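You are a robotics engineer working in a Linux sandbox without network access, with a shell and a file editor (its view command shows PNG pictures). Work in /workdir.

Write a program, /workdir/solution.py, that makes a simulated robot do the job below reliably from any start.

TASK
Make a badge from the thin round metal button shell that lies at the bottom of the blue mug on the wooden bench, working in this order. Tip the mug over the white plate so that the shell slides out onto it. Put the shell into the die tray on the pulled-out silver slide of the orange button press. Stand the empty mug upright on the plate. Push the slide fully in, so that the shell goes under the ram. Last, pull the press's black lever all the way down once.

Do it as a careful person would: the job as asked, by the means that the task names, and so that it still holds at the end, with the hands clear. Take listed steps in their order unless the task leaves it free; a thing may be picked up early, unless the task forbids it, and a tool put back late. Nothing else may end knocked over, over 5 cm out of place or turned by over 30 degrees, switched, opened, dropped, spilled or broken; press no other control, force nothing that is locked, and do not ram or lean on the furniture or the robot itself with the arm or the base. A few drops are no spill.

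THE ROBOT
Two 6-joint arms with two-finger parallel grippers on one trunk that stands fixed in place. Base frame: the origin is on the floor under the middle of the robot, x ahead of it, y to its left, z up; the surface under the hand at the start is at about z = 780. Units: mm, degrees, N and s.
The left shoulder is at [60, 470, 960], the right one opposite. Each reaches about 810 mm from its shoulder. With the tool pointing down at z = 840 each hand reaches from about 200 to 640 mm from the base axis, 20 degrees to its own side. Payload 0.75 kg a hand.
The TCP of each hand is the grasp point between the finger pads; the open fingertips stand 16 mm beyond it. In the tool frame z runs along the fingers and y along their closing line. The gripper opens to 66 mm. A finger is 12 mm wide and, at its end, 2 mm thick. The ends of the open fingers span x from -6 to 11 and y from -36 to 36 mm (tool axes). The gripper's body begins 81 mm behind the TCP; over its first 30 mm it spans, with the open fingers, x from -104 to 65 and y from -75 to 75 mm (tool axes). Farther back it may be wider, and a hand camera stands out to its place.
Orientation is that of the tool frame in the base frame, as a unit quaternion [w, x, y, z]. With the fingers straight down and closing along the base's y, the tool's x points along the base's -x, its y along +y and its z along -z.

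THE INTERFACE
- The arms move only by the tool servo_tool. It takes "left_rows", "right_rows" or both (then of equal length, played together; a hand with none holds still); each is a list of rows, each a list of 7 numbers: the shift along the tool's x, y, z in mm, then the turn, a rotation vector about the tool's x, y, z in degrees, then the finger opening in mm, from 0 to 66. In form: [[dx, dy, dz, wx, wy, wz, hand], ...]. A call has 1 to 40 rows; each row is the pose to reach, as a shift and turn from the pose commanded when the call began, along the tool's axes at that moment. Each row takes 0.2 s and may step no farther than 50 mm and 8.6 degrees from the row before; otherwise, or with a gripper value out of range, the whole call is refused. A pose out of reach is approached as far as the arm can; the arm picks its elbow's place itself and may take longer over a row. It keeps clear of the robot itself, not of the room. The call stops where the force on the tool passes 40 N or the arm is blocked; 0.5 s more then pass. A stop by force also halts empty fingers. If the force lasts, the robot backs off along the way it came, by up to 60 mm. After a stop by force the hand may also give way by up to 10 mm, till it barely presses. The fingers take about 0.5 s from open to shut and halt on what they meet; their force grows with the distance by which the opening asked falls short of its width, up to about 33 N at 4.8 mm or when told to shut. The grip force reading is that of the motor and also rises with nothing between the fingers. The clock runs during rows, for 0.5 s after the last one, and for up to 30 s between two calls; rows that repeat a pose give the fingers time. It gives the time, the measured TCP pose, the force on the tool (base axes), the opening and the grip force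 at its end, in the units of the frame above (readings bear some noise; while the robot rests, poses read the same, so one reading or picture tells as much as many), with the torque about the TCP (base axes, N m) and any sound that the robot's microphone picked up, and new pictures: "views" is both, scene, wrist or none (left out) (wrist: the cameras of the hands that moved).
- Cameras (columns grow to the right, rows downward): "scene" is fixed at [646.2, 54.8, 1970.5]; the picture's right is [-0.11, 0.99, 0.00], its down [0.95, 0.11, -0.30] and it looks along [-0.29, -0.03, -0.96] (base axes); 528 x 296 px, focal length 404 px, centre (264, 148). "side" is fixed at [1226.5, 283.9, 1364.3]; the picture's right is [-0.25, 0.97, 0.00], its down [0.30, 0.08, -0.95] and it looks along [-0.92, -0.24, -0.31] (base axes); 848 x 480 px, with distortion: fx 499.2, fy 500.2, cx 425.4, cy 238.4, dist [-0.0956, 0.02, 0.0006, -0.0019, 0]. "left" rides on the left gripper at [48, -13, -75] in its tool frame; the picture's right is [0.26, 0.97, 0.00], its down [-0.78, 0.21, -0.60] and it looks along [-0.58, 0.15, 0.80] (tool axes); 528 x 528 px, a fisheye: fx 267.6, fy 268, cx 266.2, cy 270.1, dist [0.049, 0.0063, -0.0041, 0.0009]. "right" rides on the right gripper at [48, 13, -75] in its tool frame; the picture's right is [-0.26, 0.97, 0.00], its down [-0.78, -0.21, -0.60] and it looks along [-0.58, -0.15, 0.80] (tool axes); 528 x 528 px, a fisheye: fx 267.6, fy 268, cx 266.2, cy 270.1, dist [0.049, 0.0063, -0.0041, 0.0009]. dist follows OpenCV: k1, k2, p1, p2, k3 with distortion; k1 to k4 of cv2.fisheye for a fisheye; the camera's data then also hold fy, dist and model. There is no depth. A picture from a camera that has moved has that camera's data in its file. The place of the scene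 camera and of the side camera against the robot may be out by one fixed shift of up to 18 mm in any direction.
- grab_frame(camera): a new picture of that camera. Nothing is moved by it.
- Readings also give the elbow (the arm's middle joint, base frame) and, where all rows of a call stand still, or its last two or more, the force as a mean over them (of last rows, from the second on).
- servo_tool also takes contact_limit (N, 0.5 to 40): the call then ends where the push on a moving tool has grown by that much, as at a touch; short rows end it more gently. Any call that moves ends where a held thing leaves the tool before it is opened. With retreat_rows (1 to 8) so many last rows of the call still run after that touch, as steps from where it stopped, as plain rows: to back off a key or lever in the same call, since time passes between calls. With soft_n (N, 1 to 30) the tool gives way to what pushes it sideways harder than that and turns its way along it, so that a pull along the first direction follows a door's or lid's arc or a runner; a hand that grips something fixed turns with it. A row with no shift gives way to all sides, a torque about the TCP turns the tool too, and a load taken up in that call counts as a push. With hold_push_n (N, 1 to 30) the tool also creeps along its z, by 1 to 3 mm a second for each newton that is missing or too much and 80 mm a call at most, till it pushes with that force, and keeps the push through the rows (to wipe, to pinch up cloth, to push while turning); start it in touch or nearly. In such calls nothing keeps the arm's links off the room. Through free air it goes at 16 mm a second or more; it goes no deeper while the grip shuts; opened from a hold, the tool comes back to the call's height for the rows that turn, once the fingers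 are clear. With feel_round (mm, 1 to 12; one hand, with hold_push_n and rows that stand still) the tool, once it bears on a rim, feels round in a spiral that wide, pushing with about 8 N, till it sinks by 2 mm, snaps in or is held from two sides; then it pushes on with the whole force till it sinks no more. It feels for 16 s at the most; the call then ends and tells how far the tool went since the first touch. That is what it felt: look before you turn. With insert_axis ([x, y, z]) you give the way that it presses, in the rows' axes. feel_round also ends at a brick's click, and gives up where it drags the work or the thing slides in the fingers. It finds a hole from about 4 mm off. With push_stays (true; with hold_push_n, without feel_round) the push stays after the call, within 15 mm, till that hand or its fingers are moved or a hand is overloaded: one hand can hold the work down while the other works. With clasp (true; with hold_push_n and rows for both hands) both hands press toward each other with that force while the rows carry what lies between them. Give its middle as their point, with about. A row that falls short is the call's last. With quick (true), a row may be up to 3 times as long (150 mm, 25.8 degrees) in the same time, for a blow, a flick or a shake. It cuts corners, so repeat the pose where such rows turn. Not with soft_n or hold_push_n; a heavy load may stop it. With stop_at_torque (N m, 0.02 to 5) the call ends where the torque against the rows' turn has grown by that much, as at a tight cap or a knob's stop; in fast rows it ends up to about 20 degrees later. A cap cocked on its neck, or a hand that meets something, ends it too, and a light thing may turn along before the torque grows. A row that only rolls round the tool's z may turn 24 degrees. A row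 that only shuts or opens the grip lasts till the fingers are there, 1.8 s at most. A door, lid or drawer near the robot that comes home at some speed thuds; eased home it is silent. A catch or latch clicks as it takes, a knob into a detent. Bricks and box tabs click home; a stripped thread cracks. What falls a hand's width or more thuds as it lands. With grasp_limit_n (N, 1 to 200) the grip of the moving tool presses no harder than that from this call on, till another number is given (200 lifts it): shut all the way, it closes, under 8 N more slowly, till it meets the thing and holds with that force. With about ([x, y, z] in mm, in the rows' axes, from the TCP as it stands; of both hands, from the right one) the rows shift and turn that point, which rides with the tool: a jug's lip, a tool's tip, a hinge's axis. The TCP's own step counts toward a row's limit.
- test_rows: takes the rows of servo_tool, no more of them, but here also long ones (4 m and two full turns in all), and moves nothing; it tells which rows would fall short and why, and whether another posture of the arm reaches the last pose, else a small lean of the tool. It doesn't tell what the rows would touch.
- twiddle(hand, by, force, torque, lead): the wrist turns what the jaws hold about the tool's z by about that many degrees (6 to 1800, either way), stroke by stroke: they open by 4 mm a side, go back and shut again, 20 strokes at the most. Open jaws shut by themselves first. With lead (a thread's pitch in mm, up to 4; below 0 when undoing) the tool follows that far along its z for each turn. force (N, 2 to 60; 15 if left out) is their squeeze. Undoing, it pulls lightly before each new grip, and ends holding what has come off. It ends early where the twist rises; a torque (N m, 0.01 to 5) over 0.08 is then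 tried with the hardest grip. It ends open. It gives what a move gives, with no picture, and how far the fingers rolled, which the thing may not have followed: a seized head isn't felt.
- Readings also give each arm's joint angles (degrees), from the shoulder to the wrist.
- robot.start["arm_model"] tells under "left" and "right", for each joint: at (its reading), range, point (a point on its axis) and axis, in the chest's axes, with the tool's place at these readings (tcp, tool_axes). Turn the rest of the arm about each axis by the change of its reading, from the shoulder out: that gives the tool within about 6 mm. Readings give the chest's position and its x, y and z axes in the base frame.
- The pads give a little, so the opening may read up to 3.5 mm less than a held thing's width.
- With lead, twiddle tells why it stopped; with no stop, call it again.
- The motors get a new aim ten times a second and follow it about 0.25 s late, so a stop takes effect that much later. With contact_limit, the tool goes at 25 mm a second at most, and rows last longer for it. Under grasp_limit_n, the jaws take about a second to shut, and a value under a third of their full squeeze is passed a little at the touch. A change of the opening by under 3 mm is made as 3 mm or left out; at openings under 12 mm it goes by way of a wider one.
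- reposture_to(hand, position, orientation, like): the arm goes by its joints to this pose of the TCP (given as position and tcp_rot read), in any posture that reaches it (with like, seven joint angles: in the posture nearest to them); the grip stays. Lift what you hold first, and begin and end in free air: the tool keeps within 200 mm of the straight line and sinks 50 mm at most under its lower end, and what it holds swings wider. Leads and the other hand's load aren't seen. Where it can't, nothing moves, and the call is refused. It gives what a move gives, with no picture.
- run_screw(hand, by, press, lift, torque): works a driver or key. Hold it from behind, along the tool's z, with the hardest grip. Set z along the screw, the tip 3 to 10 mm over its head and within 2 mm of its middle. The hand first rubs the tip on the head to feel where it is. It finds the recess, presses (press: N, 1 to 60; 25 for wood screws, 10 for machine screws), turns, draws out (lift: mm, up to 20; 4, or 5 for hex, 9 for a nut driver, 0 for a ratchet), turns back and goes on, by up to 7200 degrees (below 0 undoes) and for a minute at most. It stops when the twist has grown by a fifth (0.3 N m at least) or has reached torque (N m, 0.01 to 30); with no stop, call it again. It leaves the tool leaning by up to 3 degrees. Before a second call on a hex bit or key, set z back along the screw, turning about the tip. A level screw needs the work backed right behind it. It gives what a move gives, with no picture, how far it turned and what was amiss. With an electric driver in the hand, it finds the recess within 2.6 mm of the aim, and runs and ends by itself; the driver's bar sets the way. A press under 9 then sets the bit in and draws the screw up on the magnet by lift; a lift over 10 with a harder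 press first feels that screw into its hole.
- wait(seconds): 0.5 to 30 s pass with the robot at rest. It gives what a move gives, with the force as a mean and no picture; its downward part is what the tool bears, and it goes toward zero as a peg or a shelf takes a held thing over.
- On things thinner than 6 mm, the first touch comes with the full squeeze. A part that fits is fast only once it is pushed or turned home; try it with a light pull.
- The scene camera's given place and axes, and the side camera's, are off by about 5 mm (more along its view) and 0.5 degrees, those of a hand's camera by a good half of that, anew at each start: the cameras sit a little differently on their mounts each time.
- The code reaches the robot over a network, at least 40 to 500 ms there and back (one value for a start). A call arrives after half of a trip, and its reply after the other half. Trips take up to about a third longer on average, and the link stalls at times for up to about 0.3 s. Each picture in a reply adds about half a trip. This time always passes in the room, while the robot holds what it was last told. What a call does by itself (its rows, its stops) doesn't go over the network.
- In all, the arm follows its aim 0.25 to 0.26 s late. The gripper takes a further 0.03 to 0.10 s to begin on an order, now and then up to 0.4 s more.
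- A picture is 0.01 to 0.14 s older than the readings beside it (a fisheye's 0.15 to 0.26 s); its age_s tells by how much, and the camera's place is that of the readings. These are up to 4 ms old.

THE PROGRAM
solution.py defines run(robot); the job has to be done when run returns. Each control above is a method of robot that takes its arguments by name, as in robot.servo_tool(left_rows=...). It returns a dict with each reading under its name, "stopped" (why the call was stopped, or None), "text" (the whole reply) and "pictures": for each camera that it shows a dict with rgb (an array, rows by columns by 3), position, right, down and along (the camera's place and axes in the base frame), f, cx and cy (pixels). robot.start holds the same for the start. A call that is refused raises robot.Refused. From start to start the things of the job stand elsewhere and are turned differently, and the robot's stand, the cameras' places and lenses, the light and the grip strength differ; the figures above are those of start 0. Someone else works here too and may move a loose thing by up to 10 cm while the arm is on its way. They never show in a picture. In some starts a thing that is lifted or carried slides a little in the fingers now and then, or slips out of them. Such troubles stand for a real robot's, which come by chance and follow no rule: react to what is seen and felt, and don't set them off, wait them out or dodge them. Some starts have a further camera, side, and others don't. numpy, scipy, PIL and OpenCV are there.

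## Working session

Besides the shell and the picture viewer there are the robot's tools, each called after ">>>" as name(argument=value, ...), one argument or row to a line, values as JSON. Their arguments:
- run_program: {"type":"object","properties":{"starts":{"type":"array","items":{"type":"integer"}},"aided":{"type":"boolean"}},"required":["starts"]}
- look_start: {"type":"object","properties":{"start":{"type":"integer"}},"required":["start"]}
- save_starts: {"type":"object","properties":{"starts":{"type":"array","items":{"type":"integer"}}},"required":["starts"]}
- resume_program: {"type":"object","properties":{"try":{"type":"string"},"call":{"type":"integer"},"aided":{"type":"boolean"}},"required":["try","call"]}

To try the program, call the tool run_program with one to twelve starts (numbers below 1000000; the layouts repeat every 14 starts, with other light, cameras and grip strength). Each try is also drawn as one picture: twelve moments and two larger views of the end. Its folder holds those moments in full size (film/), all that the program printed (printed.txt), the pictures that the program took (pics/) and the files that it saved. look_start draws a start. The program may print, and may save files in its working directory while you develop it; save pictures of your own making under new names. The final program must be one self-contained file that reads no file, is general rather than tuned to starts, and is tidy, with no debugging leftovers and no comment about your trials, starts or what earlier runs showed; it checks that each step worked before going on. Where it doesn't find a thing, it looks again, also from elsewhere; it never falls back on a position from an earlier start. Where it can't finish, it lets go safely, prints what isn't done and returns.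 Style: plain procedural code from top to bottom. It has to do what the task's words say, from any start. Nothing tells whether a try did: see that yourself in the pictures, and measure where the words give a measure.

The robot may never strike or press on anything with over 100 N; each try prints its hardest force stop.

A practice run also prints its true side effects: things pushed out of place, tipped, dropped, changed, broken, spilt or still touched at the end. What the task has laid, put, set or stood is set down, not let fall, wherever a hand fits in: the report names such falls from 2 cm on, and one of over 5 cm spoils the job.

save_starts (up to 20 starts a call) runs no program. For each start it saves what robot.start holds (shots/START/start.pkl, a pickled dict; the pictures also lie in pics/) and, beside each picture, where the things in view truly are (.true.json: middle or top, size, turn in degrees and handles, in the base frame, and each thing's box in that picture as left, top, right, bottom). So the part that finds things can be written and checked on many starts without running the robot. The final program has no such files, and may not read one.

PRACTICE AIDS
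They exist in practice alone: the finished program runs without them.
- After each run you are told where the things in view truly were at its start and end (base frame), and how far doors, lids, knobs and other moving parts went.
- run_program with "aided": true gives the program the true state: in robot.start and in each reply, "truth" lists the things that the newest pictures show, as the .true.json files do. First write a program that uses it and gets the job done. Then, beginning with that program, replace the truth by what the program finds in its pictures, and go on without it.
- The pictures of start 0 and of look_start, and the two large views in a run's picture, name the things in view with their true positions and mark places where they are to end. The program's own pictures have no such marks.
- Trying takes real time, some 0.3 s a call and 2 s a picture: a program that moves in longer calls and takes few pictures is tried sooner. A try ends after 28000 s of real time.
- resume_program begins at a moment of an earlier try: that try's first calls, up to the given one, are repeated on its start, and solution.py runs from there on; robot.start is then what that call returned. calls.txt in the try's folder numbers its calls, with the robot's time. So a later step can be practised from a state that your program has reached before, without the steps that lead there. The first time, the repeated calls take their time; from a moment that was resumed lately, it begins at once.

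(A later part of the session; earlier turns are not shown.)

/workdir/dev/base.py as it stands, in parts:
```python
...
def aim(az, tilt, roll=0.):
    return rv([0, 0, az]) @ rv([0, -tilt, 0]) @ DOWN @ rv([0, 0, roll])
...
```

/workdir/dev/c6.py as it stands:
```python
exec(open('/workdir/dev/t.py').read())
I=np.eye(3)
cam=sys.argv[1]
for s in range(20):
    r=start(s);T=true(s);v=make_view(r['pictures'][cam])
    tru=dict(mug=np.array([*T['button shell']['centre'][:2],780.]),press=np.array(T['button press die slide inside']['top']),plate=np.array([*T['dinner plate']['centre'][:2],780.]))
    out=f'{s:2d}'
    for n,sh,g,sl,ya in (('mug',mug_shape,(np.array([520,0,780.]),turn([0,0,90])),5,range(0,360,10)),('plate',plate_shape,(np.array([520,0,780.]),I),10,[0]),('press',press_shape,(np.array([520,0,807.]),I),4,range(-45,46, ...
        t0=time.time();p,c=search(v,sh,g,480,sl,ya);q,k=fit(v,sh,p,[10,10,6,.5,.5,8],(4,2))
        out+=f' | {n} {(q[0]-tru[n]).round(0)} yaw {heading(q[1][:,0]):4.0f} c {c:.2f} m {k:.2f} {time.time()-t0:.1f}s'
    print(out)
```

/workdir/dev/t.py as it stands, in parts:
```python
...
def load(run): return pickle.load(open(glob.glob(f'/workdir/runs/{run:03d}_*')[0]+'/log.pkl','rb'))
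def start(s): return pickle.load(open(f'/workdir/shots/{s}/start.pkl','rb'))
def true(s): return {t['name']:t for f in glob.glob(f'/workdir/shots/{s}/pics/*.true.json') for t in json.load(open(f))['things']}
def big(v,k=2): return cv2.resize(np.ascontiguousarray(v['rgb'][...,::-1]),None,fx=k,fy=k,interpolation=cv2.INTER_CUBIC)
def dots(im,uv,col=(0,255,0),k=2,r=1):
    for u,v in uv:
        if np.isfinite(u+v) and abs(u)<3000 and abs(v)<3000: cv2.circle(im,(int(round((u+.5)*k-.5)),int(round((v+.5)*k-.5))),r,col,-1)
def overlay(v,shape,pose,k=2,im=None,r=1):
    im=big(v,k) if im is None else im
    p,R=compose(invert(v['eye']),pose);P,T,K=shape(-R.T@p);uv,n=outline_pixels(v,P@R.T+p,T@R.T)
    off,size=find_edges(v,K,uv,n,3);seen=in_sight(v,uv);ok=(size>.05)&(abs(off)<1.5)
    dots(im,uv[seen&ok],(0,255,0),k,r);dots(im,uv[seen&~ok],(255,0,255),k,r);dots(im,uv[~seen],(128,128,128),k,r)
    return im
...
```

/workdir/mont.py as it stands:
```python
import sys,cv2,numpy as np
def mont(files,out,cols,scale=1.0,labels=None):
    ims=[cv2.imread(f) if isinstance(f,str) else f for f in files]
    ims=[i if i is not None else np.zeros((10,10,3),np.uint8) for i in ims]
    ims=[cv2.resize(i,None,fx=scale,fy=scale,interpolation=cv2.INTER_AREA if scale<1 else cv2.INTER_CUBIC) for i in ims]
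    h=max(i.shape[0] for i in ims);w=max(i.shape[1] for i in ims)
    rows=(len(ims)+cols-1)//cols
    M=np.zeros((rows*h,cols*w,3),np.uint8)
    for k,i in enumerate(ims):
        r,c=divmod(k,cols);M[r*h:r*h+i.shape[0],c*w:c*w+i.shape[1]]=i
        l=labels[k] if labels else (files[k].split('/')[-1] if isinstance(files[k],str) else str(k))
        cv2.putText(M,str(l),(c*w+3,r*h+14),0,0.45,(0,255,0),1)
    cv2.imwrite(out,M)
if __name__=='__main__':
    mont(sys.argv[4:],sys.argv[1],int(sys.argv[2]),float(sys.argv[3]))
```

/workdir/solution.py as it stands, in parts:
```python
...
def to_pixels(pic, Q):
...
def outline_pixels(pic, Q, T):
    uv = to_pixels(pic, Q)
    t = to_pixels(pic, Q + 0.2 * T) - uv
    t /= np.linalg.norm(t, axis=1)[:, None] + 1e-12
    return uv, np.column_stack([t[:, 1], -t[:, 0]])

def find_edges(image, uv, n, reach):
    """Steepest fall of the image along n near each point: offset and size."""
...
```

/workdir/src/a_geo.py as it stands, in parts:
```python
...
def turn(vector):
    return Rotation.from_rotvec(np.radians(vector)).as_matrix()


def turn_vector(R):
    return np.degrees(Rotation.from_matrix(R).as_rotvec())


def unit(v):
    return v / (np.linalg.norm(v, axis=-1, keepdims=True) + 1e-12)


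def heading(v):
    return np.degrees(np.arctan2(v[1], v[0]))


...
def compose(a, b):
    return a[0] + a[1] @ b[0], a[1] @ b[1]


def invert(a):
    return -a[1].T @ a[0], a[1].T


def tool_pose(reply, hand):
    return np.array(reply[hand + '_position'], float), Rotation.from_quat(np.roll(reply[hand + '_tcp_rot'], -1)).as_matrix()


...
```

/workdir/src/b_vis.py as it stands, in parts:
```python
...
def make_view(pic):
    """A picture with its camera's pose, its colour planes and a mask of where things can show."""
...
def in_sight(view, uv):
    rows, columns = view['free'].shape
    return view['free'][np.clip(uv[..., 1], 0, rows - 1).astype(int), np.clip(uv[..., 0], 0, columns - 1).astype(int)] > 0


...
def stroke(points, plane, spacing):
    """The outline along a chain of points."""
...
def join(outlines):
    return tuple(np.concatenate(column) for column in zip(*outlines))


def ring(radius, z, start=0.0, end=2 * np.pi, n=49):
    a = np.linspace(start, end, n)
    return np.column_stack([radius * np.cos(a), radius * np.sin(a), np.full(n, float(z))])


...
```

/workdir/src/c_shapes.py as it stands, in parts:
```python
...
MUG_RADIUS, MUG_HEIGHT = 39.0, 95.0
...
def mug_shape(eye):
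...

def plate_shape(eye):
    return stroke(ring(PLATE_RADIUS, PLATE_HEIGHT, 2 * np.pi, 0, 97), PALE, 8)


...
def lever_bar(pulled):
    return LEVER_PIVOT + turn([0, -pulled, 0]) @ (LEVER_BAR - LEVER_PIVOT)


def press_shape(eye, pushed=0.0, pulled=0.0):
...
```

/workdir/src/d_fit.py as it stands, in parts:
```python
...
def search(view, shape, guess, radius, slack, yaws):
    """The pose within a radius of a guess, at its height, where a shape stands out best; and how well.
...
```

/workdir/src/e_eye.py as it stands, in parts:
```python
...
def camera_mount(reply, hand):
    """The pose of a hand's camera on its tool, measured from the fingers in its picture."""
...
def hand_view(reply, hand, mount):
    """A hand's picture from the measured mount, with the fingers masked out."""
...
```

View /workdir/m.png

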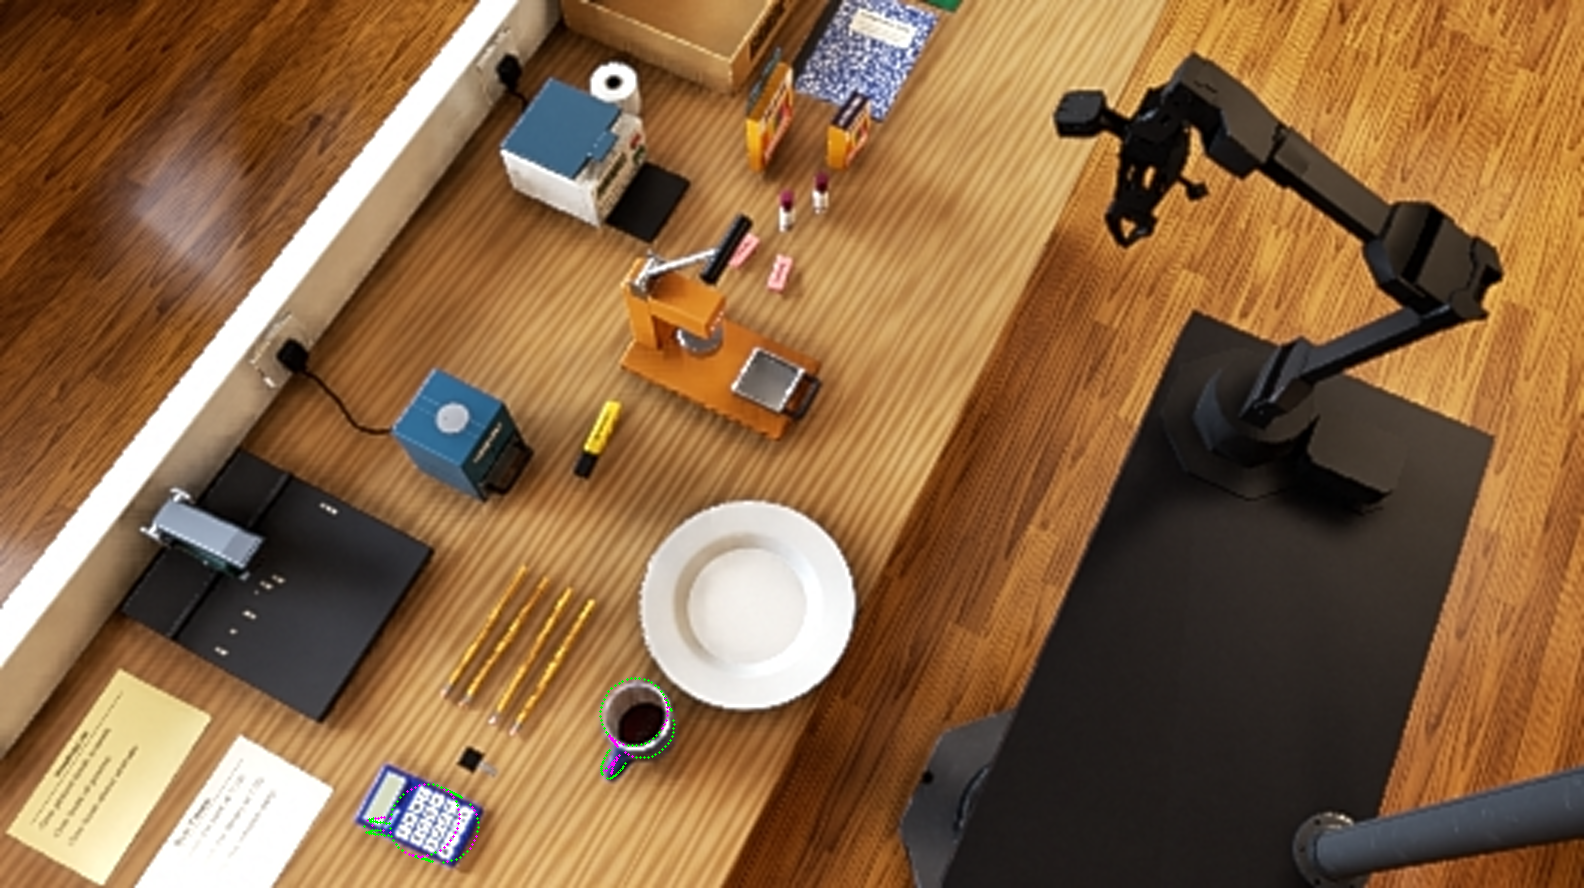

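```bash
cd /workdir/dev; cat > c8.py <<'E'
exec(open('/workdir/dev/t.py').read())
I=np.eye(3);ims=[]
for s in range(20):
    r=start(s);T=true(s);v=hand_view(r,'left',camera_mount(r,'left')[0])
    tru=np.array([*T['button shell']['centre'][:2],780.])
    p,c=search(v,mug_shape,(np.array([520,200,780.]),turn([0,0,90])),400,6,range(0,360,10));q,k=fit(v,mug_shape,p,[10,10,10,4,4,4],(4,2),v['tool'][0])
    print(s,(p[0]-tru).round(0),f'yaw {heading(q[1][:,0]):4.0f} c {c:.2f} m {k:.2f}')
    if s<12: ims.append(overlay(v,mug_shape,q,1,r=0))
mont(ims,'../m.png',4,.8)
E
python c8.py
```

```text
0 [-0.  6.  0.] yaw  -53 c 0.58 m 0.90
1 [182. 227.   0.] yaw -152 c 0.44 m 0.45
2 [175. 248.   0.] yaw -153 c 0.50 m 0.46
3 [154. 239.   0.] yaw -154 c 0.45 m 0.48
4 [166. 158.   0.] yaw -160 c 0.41 m 0.41
5 [ -0. -37.   0.] yaw  129 c 0.52 m 0.67
6 [-15.  32.   0.] yaw  -44 c 0.57 m 0.89
7 [-26.  52.   0.] yaw   90 c 0.69 m 0.88
8 [-27. -23.   0.] yaw   82 c 0.70 m 0.81
9 [-5. 16.  0.] yaw  131 c 0.50 m 0.65
10 [185. 220.   0.] yaw -153 c 0.44 m 0.49
11 [178. 220.   0.] yaw -152 c 0.48 m 0.44
12 [140. 241.   0.] yaw  158 c 0.49 m 0.44
13 [-8.  2.  0.] yaw  141 c 0.38 m 0.49
14 [ 4. -1.  0.] yaw  129 c 0.61 m 0.68
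15 [182. 227.   0.] yaw -152 c 0.50 m 0.46
16 [175. 246.   0.] yaw -154 c 0.50 m 0.42
17 [156. 236.   0.] yaw -153 c 0.46 m 0.44
18 [166. 158.   0.] yaw -161 c 0.40 m 0.40
19 [ -3. -35.   0.] yaw  127 c 0.68 m 0.71
```

View /workdir/m.png

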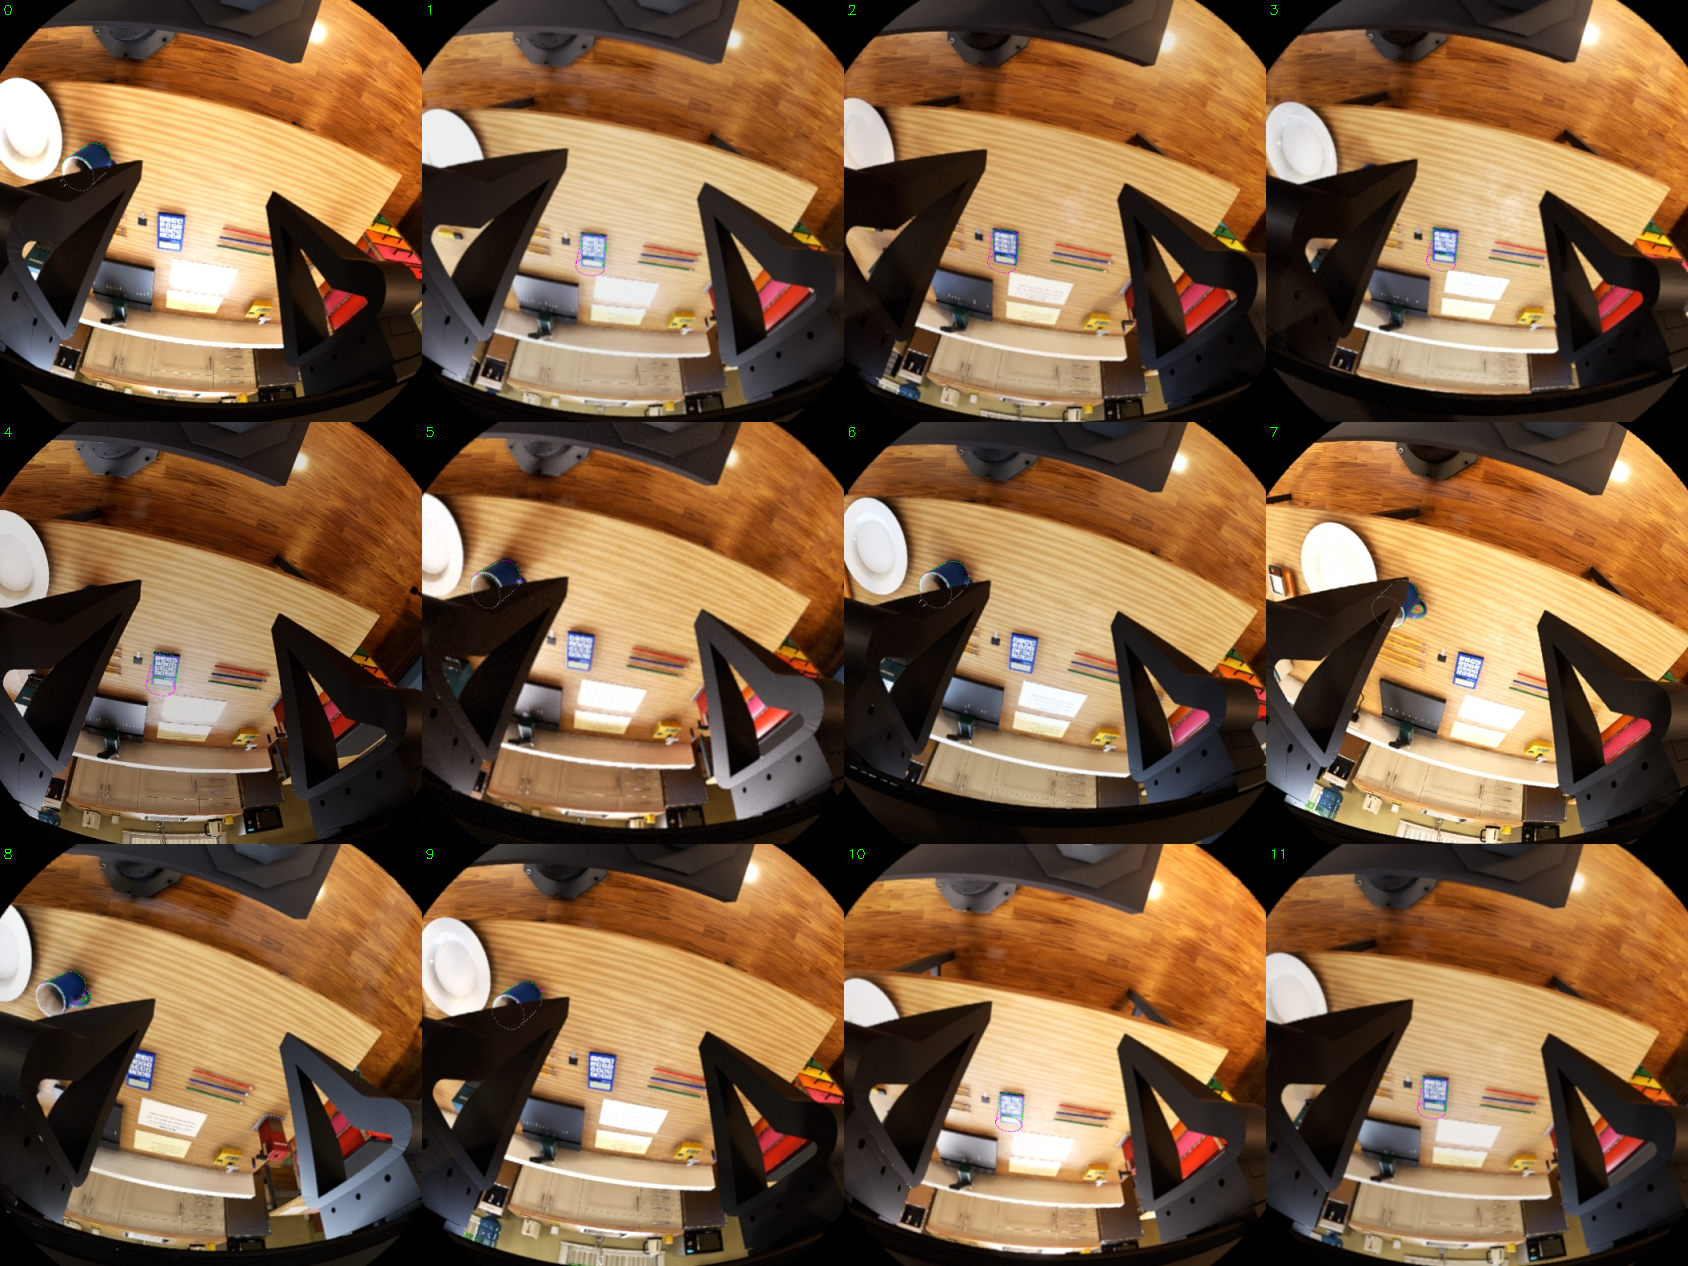

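```bash
cd /workdir/src; python - <<'E'
s=open('c_shapes.py').read()
s=s.replace('''def plate_shape(eye):''','''def filled_mug_shape(eye):
    """From high above, the shell shows red behind the near half of the rim."""
    middle = np.arctan2(eye[1], eye[0])
    return join([mug_shape(eye), stroke(ring(MUG_RADIUS - 6, MUG_HEIGHT, middle + 1.5, middle - 1.5), RED, 2)])


def plate_shape(eye):''')
open('c_shapes.py','w').write(s)
E
cat > f_arm.py <<'E'

# ---------------------------------------------------------------- moving the arms
# Each soft joint trails its command by a lead that depends on the way it turns. The leads are
# learned from the readings as the arm moves, and added to every command.

JOINTS = [0, 1, 3, 4, 5, 6]
FIRST_LEADS = [[-0.2, -1.7, -0.55, -0.4, -0.35, -0.5], [0.2, 0.3, 0.55, 0.4, 0.35, 0.5]]


class Unfinished(Exception):
    """A step can't be done."""


def make_arm(robot, hand):
    start = robot.start
    model = {key: np.array(value, float) for key, value in start['arm_model'][hand].items()}
    arm = dict(robot=robot, hand=hand, model=model, limits=model['range'][JOINTS].T, leads=np.array(FIRST_LEADS),
               chest=(np.array(start['chest position'], float), np.array(start['chest axes'], float).T),
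               grip=start[hand + '_finger_gap'], mount=camera_mount(start, hand)[0])
    arm['limits'][0, 2] = 16
    take_readings(arm, start)
    arm['command'] = arm['pose']
    return arm


def forward(arm, q):
    """The tool's pose at joint angles q, and how it changes with them."""
    model, frame, lines = arm['model'], arm['chest'], []
    for j, reading in zip(JOINTS, q):
        point, axis = model['point'][j], unit(model['axis'][j])
        lines.append((frame[0] + frame[1] @ point, frame[1] @ axis))
        E = turn(axis * (reading - model['at'][j]))
        frame = compose(frame, (point - E @ point, E))
    p, R = compose(frame, (model['tcp'], Rotation.from_matrix(model['tool_axes'].T).as_matrix()))
    points, axes = np.array(lines).transpose(1, 0, 2)
    return (p, R), np.vstack([np.radians(np.cross(axes, p - points)).T, 3 * axes.T])


def inverse(arm, q, pose):
    """The joint angles near q for a pose, and by how many mm they miss it."""
    for _ in range(25):
        (p, R), J = forward(arm, q)
        error = np.r_[pose[0] - p, 3 * turn_vector(pose[1] @ R.T)]
        if np.linalg.norm(error) < 0.02:
            break
        step = np.linalg.solve(J.T @ J + 0.003 * np.eye(6), J.T @ error)
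        q = np.clip(q + step * min(1, 12 / np.abs(step).max()), *arm['limits'])
    return q, np.linalg.norm(error)


def take_readings(arm, reply):
    hand = arm['hand']
    arm['pose'], arm['gap'] = tool_pose(reply, hand), reply[hand + '_finger_gap']
    arm['q'] = inverse(arm, np.array(reply[hand + '_joint angles'], float)[JOINTS], arm['pose'])[0]


def between(a, b, step, swing=6.0):
    """Poses on the straight way from a to b."""
    w = turn_vector(a[1].T @ b[1])
    n = int(max(1, np.ceil(np.linalg.norm(b[0] - a[0]) / step), np.ceil(np.linalg.norm(w) / swing)))
    return [(a[0] + (b[0] - a[0]) * k / n, a[1] @ turn(w * k / n)) for k in range(1, n + 1)]


def send(arm, commands, picture=False, **options):
    """Play commanded poses. Gives the last reply."""
    commands = [pose for a, b in zip([arm['command']] + commands, commands) for pose in between(a, b, 45, 8)]
    while True:
        part, commands = commands[:40], commands[40:]
        steps = [compose(invert(arm['command']), pose) for pose in part]
        rows = [[*p.tolist(), *turn_vector(R).tolist(), float(arm['grip'])] for p, R in steps]
        reply = arm['robot'].servo_tool(**{arm['hand'] + '_rows': rows}, views='wrist' if picture else 'none', **options)
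        take_readings(arm, reply)
        arm['command'] = arm['pose'] if reply['stopped'] else part[-1]
        if reply['stopped'] or not commands:
            return reply


def follow(arm, poses, touching=False):
    """Lead the tool through poses. Gives why it was stopped, if it was."""
    q, lead = arm['q'], inverse(arm, arm['q'], arm['command'])[0] - arm['q']
    way, commands = np.zeros(6), []
    for pose in poses:
        ahead = inverse(arm, q, pose)[0]
        way = np.where(np.abs(ahead - q) > 0.04, np.sign(ahead - q), way)
        q, lead = ahead, np.where(way > 0, arm['leads'][1], np.where(way < 0, arm['leads'][0], lead))
        commands.append(forward(arm, np.clip(q + lead, *arm['limits']))[0])
    stopped = send(arm, commands + commands[-1:])['stopped']
    if not stopped and not touching:
        lead = np.clip(inverse(arm, arm['q'], arm['command'])[0] - arm['q'], 2 * FIRST_LEADS[0][0:6] if False else np.array(FIRST_LEADS[0]) - 2.5, np.array(FIRST_LEADS[1]) + 1.5)
        down, up = arm['leads']
        arm['leads'] = np.array([np.where(way < 0, lead, np.minimum(down, lead)), np.where(way > 0, lead, np.maximum(up, lead))])
    return stopped


def miss(arm, pose):
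    return np.linalg.norm(pose[0] - arm['pose'][0]) + 1.5 * np.linalg.norm(turn_vector(pose[1] @ arm['pose'][1].T))


def move(arm, pose, step=30.0, within=12.0):
    """Go straight to a pose through free air, till the readings are within so many mm of it."""
    for _ in range(4):
        if follow(arm, between(arm['pose'], pose, step)):
            return False
        if miss(arm, pose) < within:
            break
    return miss(arm, pose) < within + 6


def relax(arm):
    """Command the pose that the tool is in, so that it presses on nothing."""
    send(arm, [forward(arm, arm['q'] + arm['leads'].mean(0))[0]])


def set_grip(arm, opening, **options):
    arm['grip'] = opening
    send(arm, [arm['command']] * 2, **options)


def look(arm):
    return hand_view(send(arm, [arm['command']], picture=True), arm['hand'], arm['mount'])


def strain(arm, poses):
    """How far the arm would fall short of a chain of poses, or come too near a joint's limit."""
    q, last, worst = arm['q'], arm['pose'], 0.0
    for goal in poses:
        for pose in between(last, goal, 60, 15):
            q, short = inverse(arm, q, pose)
        last = goal
        worst = max(worst, short + max(0, 8 - np.abs(q - arm['limits']).min()))
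    return worst

E
sed -i 's/2 \* FIRST_LEADS\[0\]\[0:6\] if False else //' f_arm.py
cd ../dev; sed -i 's/(.mug.,mug_shape/("mug",filled_mug_shape/' c6.py; python c6.py scene | cut -c1-60
cat > c9.py <<'E'
exec(open('/workdir/dev/t.py').read())
class Rb: start=start(0)
A=make_arm(Rb,'left');print(A['q'],A['pose'][0],forward(A,A['q'])[0][0])
def q_at(A,poses):
    q,last=A['q'],A['pose'];out=[]
    for g in poses:
        for p in between(last,g,40,10): q,sh=inverse(A,q,p)
        last=g;out.append(f'{q.round(0)} {sh:.0f}')
    return out
for m in ((470,280),(470,180),(570,230),(400,280),(470,380),(670,230),(570,130),(380,230)):
  for d in (0,-12):
    mug=(np.array([*m,780.]),turn([0,0,90]));G=aim(-90+d,57)
    g=lambda b:compose(mug,(np.array([71,0,54])-b*G[:,2],G))
    print(m,d,*q_at(A,[(mug[0]+[-110,50,230],aim(-15,30)),g(70),g(0)]))
E
python c9.py
```

```text
 0 | mug [9. 6. 9.] yaw   90 c 0.81 m 0.66 1.0s | plate [12.
 1 | mug [21. -3. 10.] yaw   90 c 0.82 m 0.80 0.8s | plate [
 2 | mug [ 5. -1.  5.] yaw   89 c 0.67 m 0.62 0.9s | plate [
 3 | mug [-11.   2.   5.] yaw   89 c 0.80 m 0.81 0.8s | plat
 4 | mug [  3. -17.   8.] yaw   87 c 0.73 m 0.71 1.0s | plat
 5 | mug [11. 12.  4.] yaw   90 c 0.77 m 0.82 0.8s | plate [
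 6 | mug [-6. -2.  7.] yaw   88 c 0.74 m 0.69 0.7s | plate [
 7 | mug [23. 18. -2.] yaw   87 c 0.67 m 0.82 0.9s | plate [
 8 | mug [  7. -12.   2.] yaw   91 c 0.72 m 0.64 0.6s | plat
 9 | mug [-4.  6.  8.] yaw   92 c 0.72 m 0.69 0.9s | plate [
10 | mug [14.  9.  7.] yaw   90 c 0.77 m 0.83 0.6s | plate [
11 | mug [ 9. 17.  6.] yaw   90 c 0.76 m 0.83 0.7s | plate [
12 | mug [-12.  -2.  -0.] yaw   91 c 0.69 m 0.67 0.7s | plat
13 | mug [  4. -22.   9.] yaw   89 c 0.81 m 0.76 1.0s | plat
14 | mug [8. 9. 9.] yaw   88 c 0.73 m 0.81 0.9s | plate [ 3.
15 | mug [2. 8. 8.] yaw   91 c 0.81 m 0.75 0.9s | plate [ 1.
16 | mug [ -4. -13.   4.] yaw   88 c 0.83 m 0.71 0.9s | plat
17 | mug [10. -3.  6.] yaw   89 c 0.79 m 0.86 0.7s | plate [
18 | mug [-20.  -1.   6.] yaw   89 c 0.78 m 0.68 1.0s | plat
19 | mug [ 9. -3.  3.] yaw   90 c 0.80 m 0.78 1.0s | plate [
[ -0.1  -19.26  90.74   0.   108.92  -0.14] [ 300.3  470.4 1158.4] [ 300.3  470.4 1158.4]
(470, 280) 0 [ 29. -22. 127. -10.  46.  19.] 0 [  33.    6.  149. -131.   37.  157.] 0 [  26.   20.  138. -143.   38.  165.] 0
(470, 280) -12 [ 29. -22. 127. -10.  46.  19.] 0 [  21.    4.  152. -166.   33.  173.] 0 [  19.   19.  140. -170.   37.  175.] 3
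(470, 180) 0 [ 46. -10. 116. -20.  50.  41.] 0 [  50.   14.  135. -105.   42.  143.] 0 [  42.   25.  126. -117.   39.  149.] 0
(470, 180) -12 [ 46. -10. 116. -20.  50.  41.] 0 [  42.   10.  141. -132.   34.  155.] 0 [  37.   23.  130. -141.   34.  161.] 0
(570, 230) 0 [ 28.  -1. 106.  -9.  46.  18.] 0 [  31.   19.  125. -122.   30.  143.] 0 [  26.   31.  113. -128.   28.  147.] 0
(570, 230) -12 [ 28.  -1. 106.  -9.  46.  18.] 0 [  23.   17.  129. -157.   24.  165.] 0 [  21.   30.  116. -160.   23.  167.] 0
(400, 280) 0 [ 40. -34. 135. -16.  52.  32.] 0 [  46.   -1.  159. -120.   44.  158.] 0 [  35.   15.  151. -138.   46.  169.] 0
(400, 280) -12 [ 40. -34. 135. -16.  52.  32.] 0 [  31.   -4.  164. -154.   39.  170.] 0 [  26.   14.  153. -164.   45.  175.] 3
(470, 380) 0 [  4. -28. 131.   7.  47. -15.] 0 [  6.   2. 155.   9. -35.  -4.] 0 [  4.  18. 144.   6. -39.  -2.] 0
(470, 380) -12 [  4. -28. 131.   7.  47. -15.] 0 [  -8.    3.  154.  150.   36. -167.] 0 [  -4.   18.  143.  159.   39. -172.] 0
(670, 230) 0 [22. 16. 83. -5. 51.  9.] 0 [  24.   30.  103. -112.   21.  127.] 0 [  21.   43.   88. -109.   18.  122.] 0
(670, 230) -12 [22. 16. 83. -5. 51.  9.] 0 [  17.   29.  107. -159.   13.  163.] 0 [  17.   42.   91. -156.   10.  159.] 0
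(570, 130) 0 [ 41.  10.  92. -16.  52.  33.] 0 [ 43.  27. 111. -98.  36. 127.] 0 [  38.   38.   99. -102.   32.  127.] 0
(570, 130) -12 [ 41.  10.  92. -16.  52.  33.] 0 [  38.   23.  117. -123.   26.  140.] 0 [  34.   35.  104. -126.   23.  141.] 0
(380, 230) 0 [ 55. -29. 132. -23.  55.  50.] 0 [  61.    3.  154. -102.   49.  153.] 0 [  48.   17.  147. -122.   47.  163.] 0
(380, 230) -12 [ 55. -29. 132. -23.  55.  50.] 0 [  51.   -2.  161. -128.   42.  161.] 0 [  41.   15.  151. -146.   45.  171.] 0
```

```bash
cd /workdir/src; cat > g_find.py <<'E'

# ---------------------------------------------------------------- finding things

def on_bench(x, y, yaw=0.0, height=0.0):
    return np.array([x, y, BENCH + height]), turn([0, 0, yaw])


def find_from_above(view, shape, guess, radius, slack, yaws=(0,)):
    pose, score = search(view, shape, guess, radius, slack, yaws)
    return pose if score > 0.5 else None


def locate(view, shape, guess, slack, radius=130, yaws=(0,), enough=0.6):
    """A thing's pose in a hand's picture: close to a guess, or else within a radius of it."""
    for reach, turns in ((12, (0,)), (radius, yaws)):
        pose = search(view, shape, guess, reach, slack, turns)[0]
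        pose, match = fit(view, shape, pose, [10, 10, 10, 4, 4, 4], (14, 8, 4, 2))
        if match > enough:
            return pose
    return None


def hide(view, shape, pose):
    """Mask out what a held thing covers."""
    p, R = compose(invert(view['eye']), pose)
    blot = cv2.convexHull(to_pixels(view, shape(-R.T @ p)[0] @ R.T + p).round().astype(np.int32))
    free = view['free'].copy()
    cv2.fillPoly(free, [blot], 0)
    cv2.polylines(free, [blot], True, 0, 9)
    return dict(view, free=free)


def levelled(pose):
    """A pose with its z as it is and its x turned toward the base's x."""
    return pose[0], Rotation.align_vectors([pose[1][:, 2]], [UP])[0].as_matrix()


def shifted(pose, shift):
    return pose[0] + shift, pose[1]


def backed(pose, distance):
    return pose[0] - distance * pose[1][:, 2], pose[1]


def bearing(arm, p):
    """The azimuth of a place from the arm's shoulder."""
    return heading(p - compose(arm['chest'], (arm['model']['point'][1], np.eye(3)))[0])


def watch_pose(arm, p, height, tilt, azimuth=None):
    """A tool pose from which a place shows in the free middle of the hand's picture."""
    R = aim(bearing(arm, p) if azimuth is None else azimuth, tilt)
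    return p + height * UP - 0.45 * height * unit(R[:, 2] * [1, 1, 0]), R

E
cat > h_job.py <<'E'

# ---------------------------------------------------------------- the mug

MUG_GRIP = np.array([71.0, 0.0, 55.0]) + aim(-90, 57) @ [-3.2, 0, 2], aim(-90, 57)


def grasp_mug(left, mug):
    """Put one finger through the handle's loop and pinch its outer bar. Gives the mug's pose."""
    for _ in range(5):
        left['grip'] = 50
        move(left, backed(compose(mug, MUG_GRIP), 75), within=5)
        seen = locate(look(left), mug_shape, mug, 5, yaws=range(0, 360, 15))
        if seen is None:
            raise Unfinished('lost the mug')
        moved, mug = np.linalg.norm(seen[0] - mug[0]), seen
        if moved > 12:
            continue
        left['grip'] = 22
        grip = compose(mug, MUG_GRIP)
        move(left, backed(grip, 36), 15, 2)
        seen = locate(look(left), mug_shape, mug, 5)
        move(left, backed(grip, 18), 6, 2)
        move(left, grip, 6, 2)
        look(left)
        set_grip(left, 0)
        if 6 < left['gap'] < 15:
            return mug
        set_grip(left, 22)
    raise Unfinished('could not grasp the mug')


def mug_in_hand(left, held):
    view = look(left)
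    pose, match = fit(view, mug_shape, compose(view['tool'], held), [4, 4, 4, 5, 5, 5], (16, 10, 5, 2), view['tool'][0])
    return compose(invert(view['tool']), pose)


def pouring_pose(held, level, lip, azimuth, pitch, roll):
    """The tool pose that puts the lowest point of the mug's rim over lip, and all of the mug no lower than it."""
    R = level @ aim(azimuth, 90 - pitch, roll)
    foot, axes = compose((np.zeros(3), R), held)
    axis = axes[:, 2]
    low = MUG_RADIUS * unit(axis * axis[2] - UP)
    mouth = foot + MUG_HEIGHT * axis
    p = lip - mouth - low * min(1, roll / 60)
    p[2] = lip[2] - min(mouth[2], foot[2]) - low[2]
    return p, R


def pour(left, held, level, plate):
    azimuth = -10
    toward = turn([0, 0, azimuth - 90])[:, 0]
    lip = plate[0] - 15 * toward
    stages = [(33, 0, 62), (20, 70, 58), (15, 100, 44), (15, 112, 30), (15, 122, 25), (15, 145, 25)]
    for before, after in zip(stages[:1] + stages, stages):
        steps = np.linspace(before, after, 2 + int(abs(after[1] - before[1]) / (5 if after[1] <= 100 else 2.5)))[1:]
        poses = [pouring_pose(held, level, lip + height * UP, azimuth, pitch, roll) for pitch, roll, height in steps]
        if before != after:
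            follow(left, poses)
        move(left, poses[-1], 20, 5)
        if after[1] in (0, 100, 145):
            held = mug_in_hand(left, held)
    move(left, shifted(left['pose'], 45 * UP - 15 * toward), 10)
    return held


def upright_pose(held, level, p, azimuth):
    """The tool pose that has the mug stand on p."""
    return compose((p, level @ turn([0, 0, azimuth + 90])), invert(held))


def stand_mug(left, held, level, plate):
    floor = plate[0] + PLATE_FLOOR * UP
    move(left, upright_pose(held, level, floor + 45 * UP, -10), 20, 5)
    held = mug_in_hand(left, held)
    down = upright_pose(held, level, floor, -10)
    move(left, shifted(down, 18 * UP), 8, 3)
    for depth in (6, 12, 18, 24):
        goal = shifted(down, -depth * UP)
        follow(left, between(left['pose'], goal, 4), touching=True)
        if left['pose'][0][2] - goal[0][2] > 8:
            break
    relax(left)
    look(left)
    set_grip(left, 22)
    mug = compose(left['pose'], held)
    move(left, backed(left['pose'], 40), 6)
    left['grip'] = 50
    move(left, backed(left['pose'], 45), 15)
    return locate(look(left), mug_shape, mug, 5)


# ---------------------------------------------------------------- the shell

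def shell_grip(shell, azimuth, tilt, clearance):
    """The tool pose with the fingertips on both sides of the shell, their lowest corners so far over its underside."""
    R = aim(azimuth, tilt)
    p = -R @ [5.0, 0, 15.6]
    p[2] = clearance - SHELL_HEIGHT / 2 - (R @ [7.8, 0, 15.6])[2]
    return compose(levelled(shell), (p, R))


def grasp_shell(right, shell):
    azimuth = bearing(right, shell[0])
    tilt = next((t for t in (36, 42, 48, 54) if strain(right, [shifted(shell_grip(shell, azimuth, t, 0), 12 * turn([0, 0, azimuth])[:, 0])]) < 1), 58)
    right['grip'] = 66
    for clearance, within in ((45, 6), (14, 2)):
        move(right, shell_grip(shell, azimuth, tilt, clearance), 15, within)
        shell = locate(look(right), shell_shape, shell, 4)
    move(right, shell_grip(shell, azimuth, tilt, 9), 5, 1.5)
    follow(right, between(right['pose'], shell_grip(shell, azimuth, tilt, -3), 3), touching=True)
    shell = locate(look(right), shell_shape, shell, 4)
    set_grip(right, 0, grasp_limit_n=20)
    held = compose(invert(right['pose']), shell)
    move(right, shifted(right['pose'], 40 * UP), 8)
    view = look(right)
    return compose(invert(view['tool']), locate(view, shell_shape, compose(view['tool'], held), 4)), tilt


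def place_shell(right, held, tilt, press):
    def over_tray(back, height):
        R = aim(45, tilt)
        return compose(press, ((height + SHELL_HEIGHT / 2) * UP - back * turn([0, 0, 45])[:, 0] - R @ held[0], R))

    for back, height, step, within in ((70, 45, 20, 8), (0, 22, 12, 2)):
        move(right, over_tray(back, height), step, within)
        view = look(right)
        shell = locate(view, shell_shape, compose(view['tool'], held), 4)
        held = compose(invert(view['tool']), shell)
        press = locate(hide(view, shell_shape, shell), press_shape, press, 4, 40, enough=0.5)
    move(right, over_tray(0, 14), 4, 1.5)
    follow(right, between(right['pose'], over_tray(0, 0), 3), touching=True)
    look(right)
    set_grip(right, 63)
    move(right, shifted(right['pose'], 25 * UP), 6)
    move(right, over_tray(60, 70), 20)
    view = look(right)
    press = locate(view, press_shape, press, 4, 40, enough=0.5)
    locate(view, shell_shape, shifted(press, 3.5 * UP), 4)
    return press


# ---------------------------------------------------------------- the press

def push_slide(right, press):
    R = aim(0, 45)

    def pushing(travel, height=0.0):
        return compose(press, (SLIDE_BAR + [travel - 15, 0, 6 + height], R))

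    right['grip'] = 30
    move(right, pushing(-45, 50), 25)
    press = locate(look(right), press_shape, press, 4, 40, enough=0.5)
    move(right, pushing(-25, 4), 12, 3)
    press = locate(look(right), press_shape, press, 4, 40, enough=0.5)
    move(right, pushing(-8), 6, 2)
    for travel in (20, 50, 85, 100, 110, 120):
        follow(right, between(right['pose'], pushing(travel), 6), touching=True)
        if travel in (50, 120):
            look(right)
    move(right, pushing(70, 10), 10)
    move(right, pushing(0, 70), 20)
    return locate(look(right), lambda eye: press_shape(eye, SLIDE_TRAVEL), press, 4, 40, enough=0.5)


def pull_lever(right, press):
    def holding(pulled):
        R = aim(0, 60 + 0.3 * pulled, 90)
        return compose(press, (lever_bar(pulled) + [0, -24, 0], R))

    shape = lambda eye: press_shape(eye, SLIDE_TRAVEL)
    right['grip'] = 50
    move(right, compose(press, (np.array([-110.0, -20, 200]), aim(0, 55))))
    move(right, backed(holding(0), 90))
    press = locate(look(right), shape, press, 4, 40, enough=0.5)
    move(right, backed(holding(0), 35), 15, 3)
    look(right)
    move(right, holding(0), 8, 3)
    set_grip(right, 0, grasp_limit_n=200)
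    look(right)
    for pulled in range(0, 56, 8):
        follow(right, [holding(a) for a in np.linspace(pulled, pulled + 8, 4)[1:]], touching=True)
    look(right)


# ---------------------------------------------------------------- the job

def run(robot):
    left, right = make_arm(robot, 'left'), make_arm(robot, 'right')
    scene = make_view(robot.start['pictures']['scene'])
    mug = find_from_above(scene, filled_mug_shape, on_bench(520, 0, 90), 480, 5, range(0, 360, 10))
    plate = find_from_above(scene, plate_shape, on_bench(520, 0), 480, 10)
    press = find_from_above(scene, press_shape, on_bench(520, 0, 0, TRAY_HEIGHT), 480, 4, range(-45, 46, 5))

    move(left, watch_pose(left, 0.6 * mug[0] + 0.4 * plate[0], 230, 20), 40)
    view = look(left)
    mug = locate(view, mug_shape, mug, 5, yaws=range(0, 360, 15))
    plate = locate(view, plate_shape, plate, 10)
    level = levelled(plate)[1]
    plate = view['tool'][0] + level.T @ (plate[0] - view['tool'][0]), level
    mug = grasp_mug(left, mug)
    held = compose(invert(left['pose']), mug)
    move(left, shifted(left['pose'], 25 * UP), 6, 6)
    held = mug_in_hand(left, held)
    move(left, shifted(left['pose'], 30 * UP), 10)
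    held = pour(left, held, level, plate)
    move(left, upright_pose(held, level, mug[0] + 45 * UP, 0), 20)

    move(right, watch_pose(right, plate[0], 170, 30), 40)
    shell = locate(look(right), shell_shape, on_bench(*plate[0][:2], 0, 9.5), 4, 150)
    press = press[0], levelled(shell)[1] @ press[1]
    in_fingers, tilt = grasp_shell(right, shell)
    press = place_shell(right, in_fingers, tilt, press)

    stand_mug(left, held, level, plate)
    move(left, shifted(left['pose'], [-30, 120, 120]))

    press = push_slide(right, press)
    pull_lever(right, press)
E
cat > z_dbg.py <<'E'


# ======== development logging ========
import sys as _sys, pickle as _pickle, traceback as _tb
np.set_printoptions(linewidth=200, suppress=True, precision=1)
_LOG, _N = [], [0]
_send, _look, _fit, _run = send, look, fit, run
def _who():
    f = _sys._getframe(2); names = []
    while f and f.f_code.co_name != 'run' and len(names) < 6:
        if f.f_code.co_name not in ('send', 'follow', '<lambda>', '<genexpr>', '<listcomp>'): names.append(f.f_code.co_name)
        f = f.f_back
    return '/'.join(names[::-1][-3:])
def _truth(r):
    T = {t['name']: t for t in r.get('truth') or []}
    out = []
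    for n in ('mug', 'button shell', 'dinner plate'):
        if n in T: out.append(f"{n[:8]} {T[n]['centre']} y{T[n]['yaw']:.0f} t{T[n]['tilt']} z{T[n].get('foot_top_z', [0])[0]:.0f}")
    for n in ('button press die slide', 'button press lever'):
        if n in T: out.append(f"{n[-5:]} {T[n]['now']}")
    return ' | '.join(out)
_goal = [None]
_follow = follow
def follow(arm, poses, *a, **k):
    _goal[0] = poses[-1]
    return _follow(arm, poses, *a, **k)
def send(arm, commands, picture=False, **options):
    r = _send(arm, commands, picture, **options); h = arm['hand']; g, _goal[0] = _goal[0], None
    _N[0] += 1 + (len(commands) - 1) // 40
    e = '' if g is None else f"err {arm['pose'][0] - g[0]} {turn_vector(arm['pose'][1] @ g[1].T)}"
    extra = [l for l in r['text'].split('\n') if 'sound' in l.lower() or 'thud' in l or 'click' in l]
    _LOG.append((_who(), r, dict(hand=h, command=arm['command'], mount=arm['mount'], goal=g, fits=[])))
    _P(f"{_N[0]:3d} t{r['t']:.0f} {h[0]} {_who()} {arm['pose'][0]} {e} g{arm['gap']} F{np.round(r[h + '_contact_force']).astype(int)} q{arm['q'].round().astype(int)} {r['stopped'] or ''} {extra or ''}")
    if picture and r.get('truth'): _P('        TRUE ' + _truth(r))
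    return r
def fit(view, shape, guess, spread, reaches, pivot=None):
    pose, match = _fit(view, shape, guess, spread, reaches, pivot)
    if 'tool' in view and _LOG:
        rel = compose(invert(view['tool']), pose)
        _P(f"        fit {shape.__name__} m{match:.2f} {pose[0]} n{np.degrees(pose[1][:2, 2])} yaw {heading(pose[1][:, 0]):.0f} rel {rel[0]} up {np.degrees(rel[1][:, 2])}")
        p, R = compose(invert(view['eye']), pose); P, T, K = shape(-R.T @ p); uv, n = outline_pixels(view, P @ R.T + p, T @ R.T)
        off, size = find_edges(view, K, uv, n, 3)
        last = [x for x in _LOG if x[1].get('pictures')][-1]
        last[2]['fits'].append((shape.__name__, pose, match, uv, in_sight(view, uv), (size > .05) & (abs(off) < 1.5)))
    return pose, match
_LINES = []
def _P(s): _LINES.append(s)
def run(robot):
    _LOG.append(('start', dict(robot.start), dict(fits=[])))
    try:
        (globals().get('_resume') or _run)(robot)
    except Exception:
        _P(_tb.format_exc()); print(_tb.format_exc()[-600:])
    open('trace.txt', 'w').write('\n'.join(_LINES) + '\n')
    for _, r, _ in _LOG:
        for k, p in list(r.get('pictures', {}).items()):
            r['pictures'][k] = dict(p, rgb=cv2.imencode('.jpg', p['rgb'][..., ::-1], [1, 97])[1])
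    _pickle.dump(_LOG, open('log2.pkl', 'wb'))
E
cat > /workdir/mk.sh <<'E'
cd /workdir/src; if [ "$1" = final ]; then cat [a-y]_*.py > ../solution.py; else cat [a-z]_*.py $2 > ../solution.py; fi; cd ..; python -c "import ast;ast.parse(open('solution.py').read())"; wc -l solution.py
E
cat >> /workdir/dev/t.py <<'E'
def rundir(run): return glob.glob(f'/workdir/runs/{run:03d}_*')[0]
def load2(run):
    L=pickle.load(open(rundir(run)+'/log2.pkl','rb'))
    for _,r,_ in L:
        for k,p in r.get('pictures',{}).items(): p['rgb']=np.ascontiguousarray(cv2.imdecode(p['rgb'],1)[...,::-1])
    return L
def sheet(run,sel=None,cols=5,scale=.75,out='/workdir/m.png'):
    ims=[];labs=[]
    for i,(t,r,c) in enumerate(load2(run)):
        if i and r.get('pictures') and (sel is None or sel(i,t)):
            im=big(r['pictures'].get(c['hand']) or list(r['pictures'].values())[0],2)
            for n,p,m,uv,seen,ok in c['fits']: dots(im,uv[seen&ok],(0,255,0),2,2);dots(im,uv[seen&~ok],(255,0,255),2,2)
            ims.append(im);labs.append(f"{i} t{r['t']:.0f} {t}")
    mont(ims,out,cols,scale/2,labs)
E
sh /workdir/mk.sh
```

```text
812 solution.py
```

>>> run_program(
  starts=[0],
  aided=true,
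)

```text
start 0: the program ran to its end; ended at 146 s after 88 calls; force stops 0; side effects: none; picture: runs/007_start0/film.png
truly, at the start (base frame, mm): mug middle [470.0, 248.0, 827.0], turned 90.0 degrees; dinner plate middle [422.0, 12.0, 792.0], turned -3.0 degrees; button shell middle [470.0, 230.0, 790.0], turned 90.0 degrees; button press die slide inside top [550.0, -250.0, 807.0], turned -90.0 degrees; button press die slide middle [541.0, -250.0, 808.0], slid to 100.0 (shut 0.0, open 100.0); button press lever middle [632.0, -250.0, 1065.0], turned to -0.0 degrees (shut 0.0, open 48.0)
truly, at the end (base frame, mm): mug middle [397.0, 56.0, 834.0], turned 79.0 degrees; dinner plate middle [422.0, 12.0, 792.0], turned -3.0 degrees; button shell middle [551.0, -250.0, 810.0], turned -140.0 degrees; button press die slide inside top [550.0, -250.0, 807.0], turned -90.0 degrees; button press die slide middle [541.0, -250.0, 808.0], slid to 99.6 (shut 0.0, open 100.0); button press lever middle [632.0, -250.0, 1065.0], turned to -0.0 degrees (shut 0.0, open 48.0); button press ram middle [650.0, -250.0, 874.0], slid to 0.0 (shut 0.0, open 35.0); button press middle [625.0, -250.0, 875.0], turned -90.0 degrees; block eraser middle [620.0, -420.0, 785.0], turned 100.0 degrees; block eraser middle [685.0, -430.0, 785.0], turned 82.0 degrees; glue stick middle [650.0, -500.0, 818.0], turned 90.0 degrees; glue stick middle [620.0, -550.0, 818.0], turned 90.0 degrees; highlighter middle [720.0, -78.0, 787.0], turned 96.0 degrees; pencil middle [611.0, 214.0, 783.0], turned -52.0 degrees; pencil middle [643.0, 214.0, 783.0], turned 89.0 degrees; cupboard key middle [630.0, 357.0, 782.0], turned 180.0 degrees
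truly, parts that move: button press die slide slides from 0 (shut) to 100 (open) mm: 100 at the start, 99.6 to 100 on the way, 99.6 at the end; button press lever turns from 0 (shut) to 48 (open) degrees: -0 at the start, -0 to -0 on the way, -0 at the end; button press ram slides from 0 (shut) to 35 (open) mm: 0 at the start, 0 to 0 on the way, 0 at the end; electric pencil sharpener shavings drawer slides from 0 (shut) to 55 (open) mm: 0 at the start, 0 to 0 on the way, 0 at the end
 last):
  File "solution.py", line 805, in run
    (globals().get('_resume') or _run)(robot)
    ~~~~~~~~~~~~~~~~~~~~~~~~~~~~~~~~~~^^^^^^^
  File "solution.py", line 753, in run
    press = push_slide(right, press)
  File "solution.py", line 689, in push_slide
    move(right, pushing(-25, 4), 12, 3)
                ~~~~~~~^^^^^^^^
  File "solution.py", line 684, in pushing
    return compose(press, (SLIDE_BAR + [travel - 15, 0, 6 + height], R))
  File "solution.py", line 46, in compose
    return a[0] + a[1] @ b[0], a[1] @ b[1]
           ~^^^
TypeError: 'NoneType' object is not subscriptable
```

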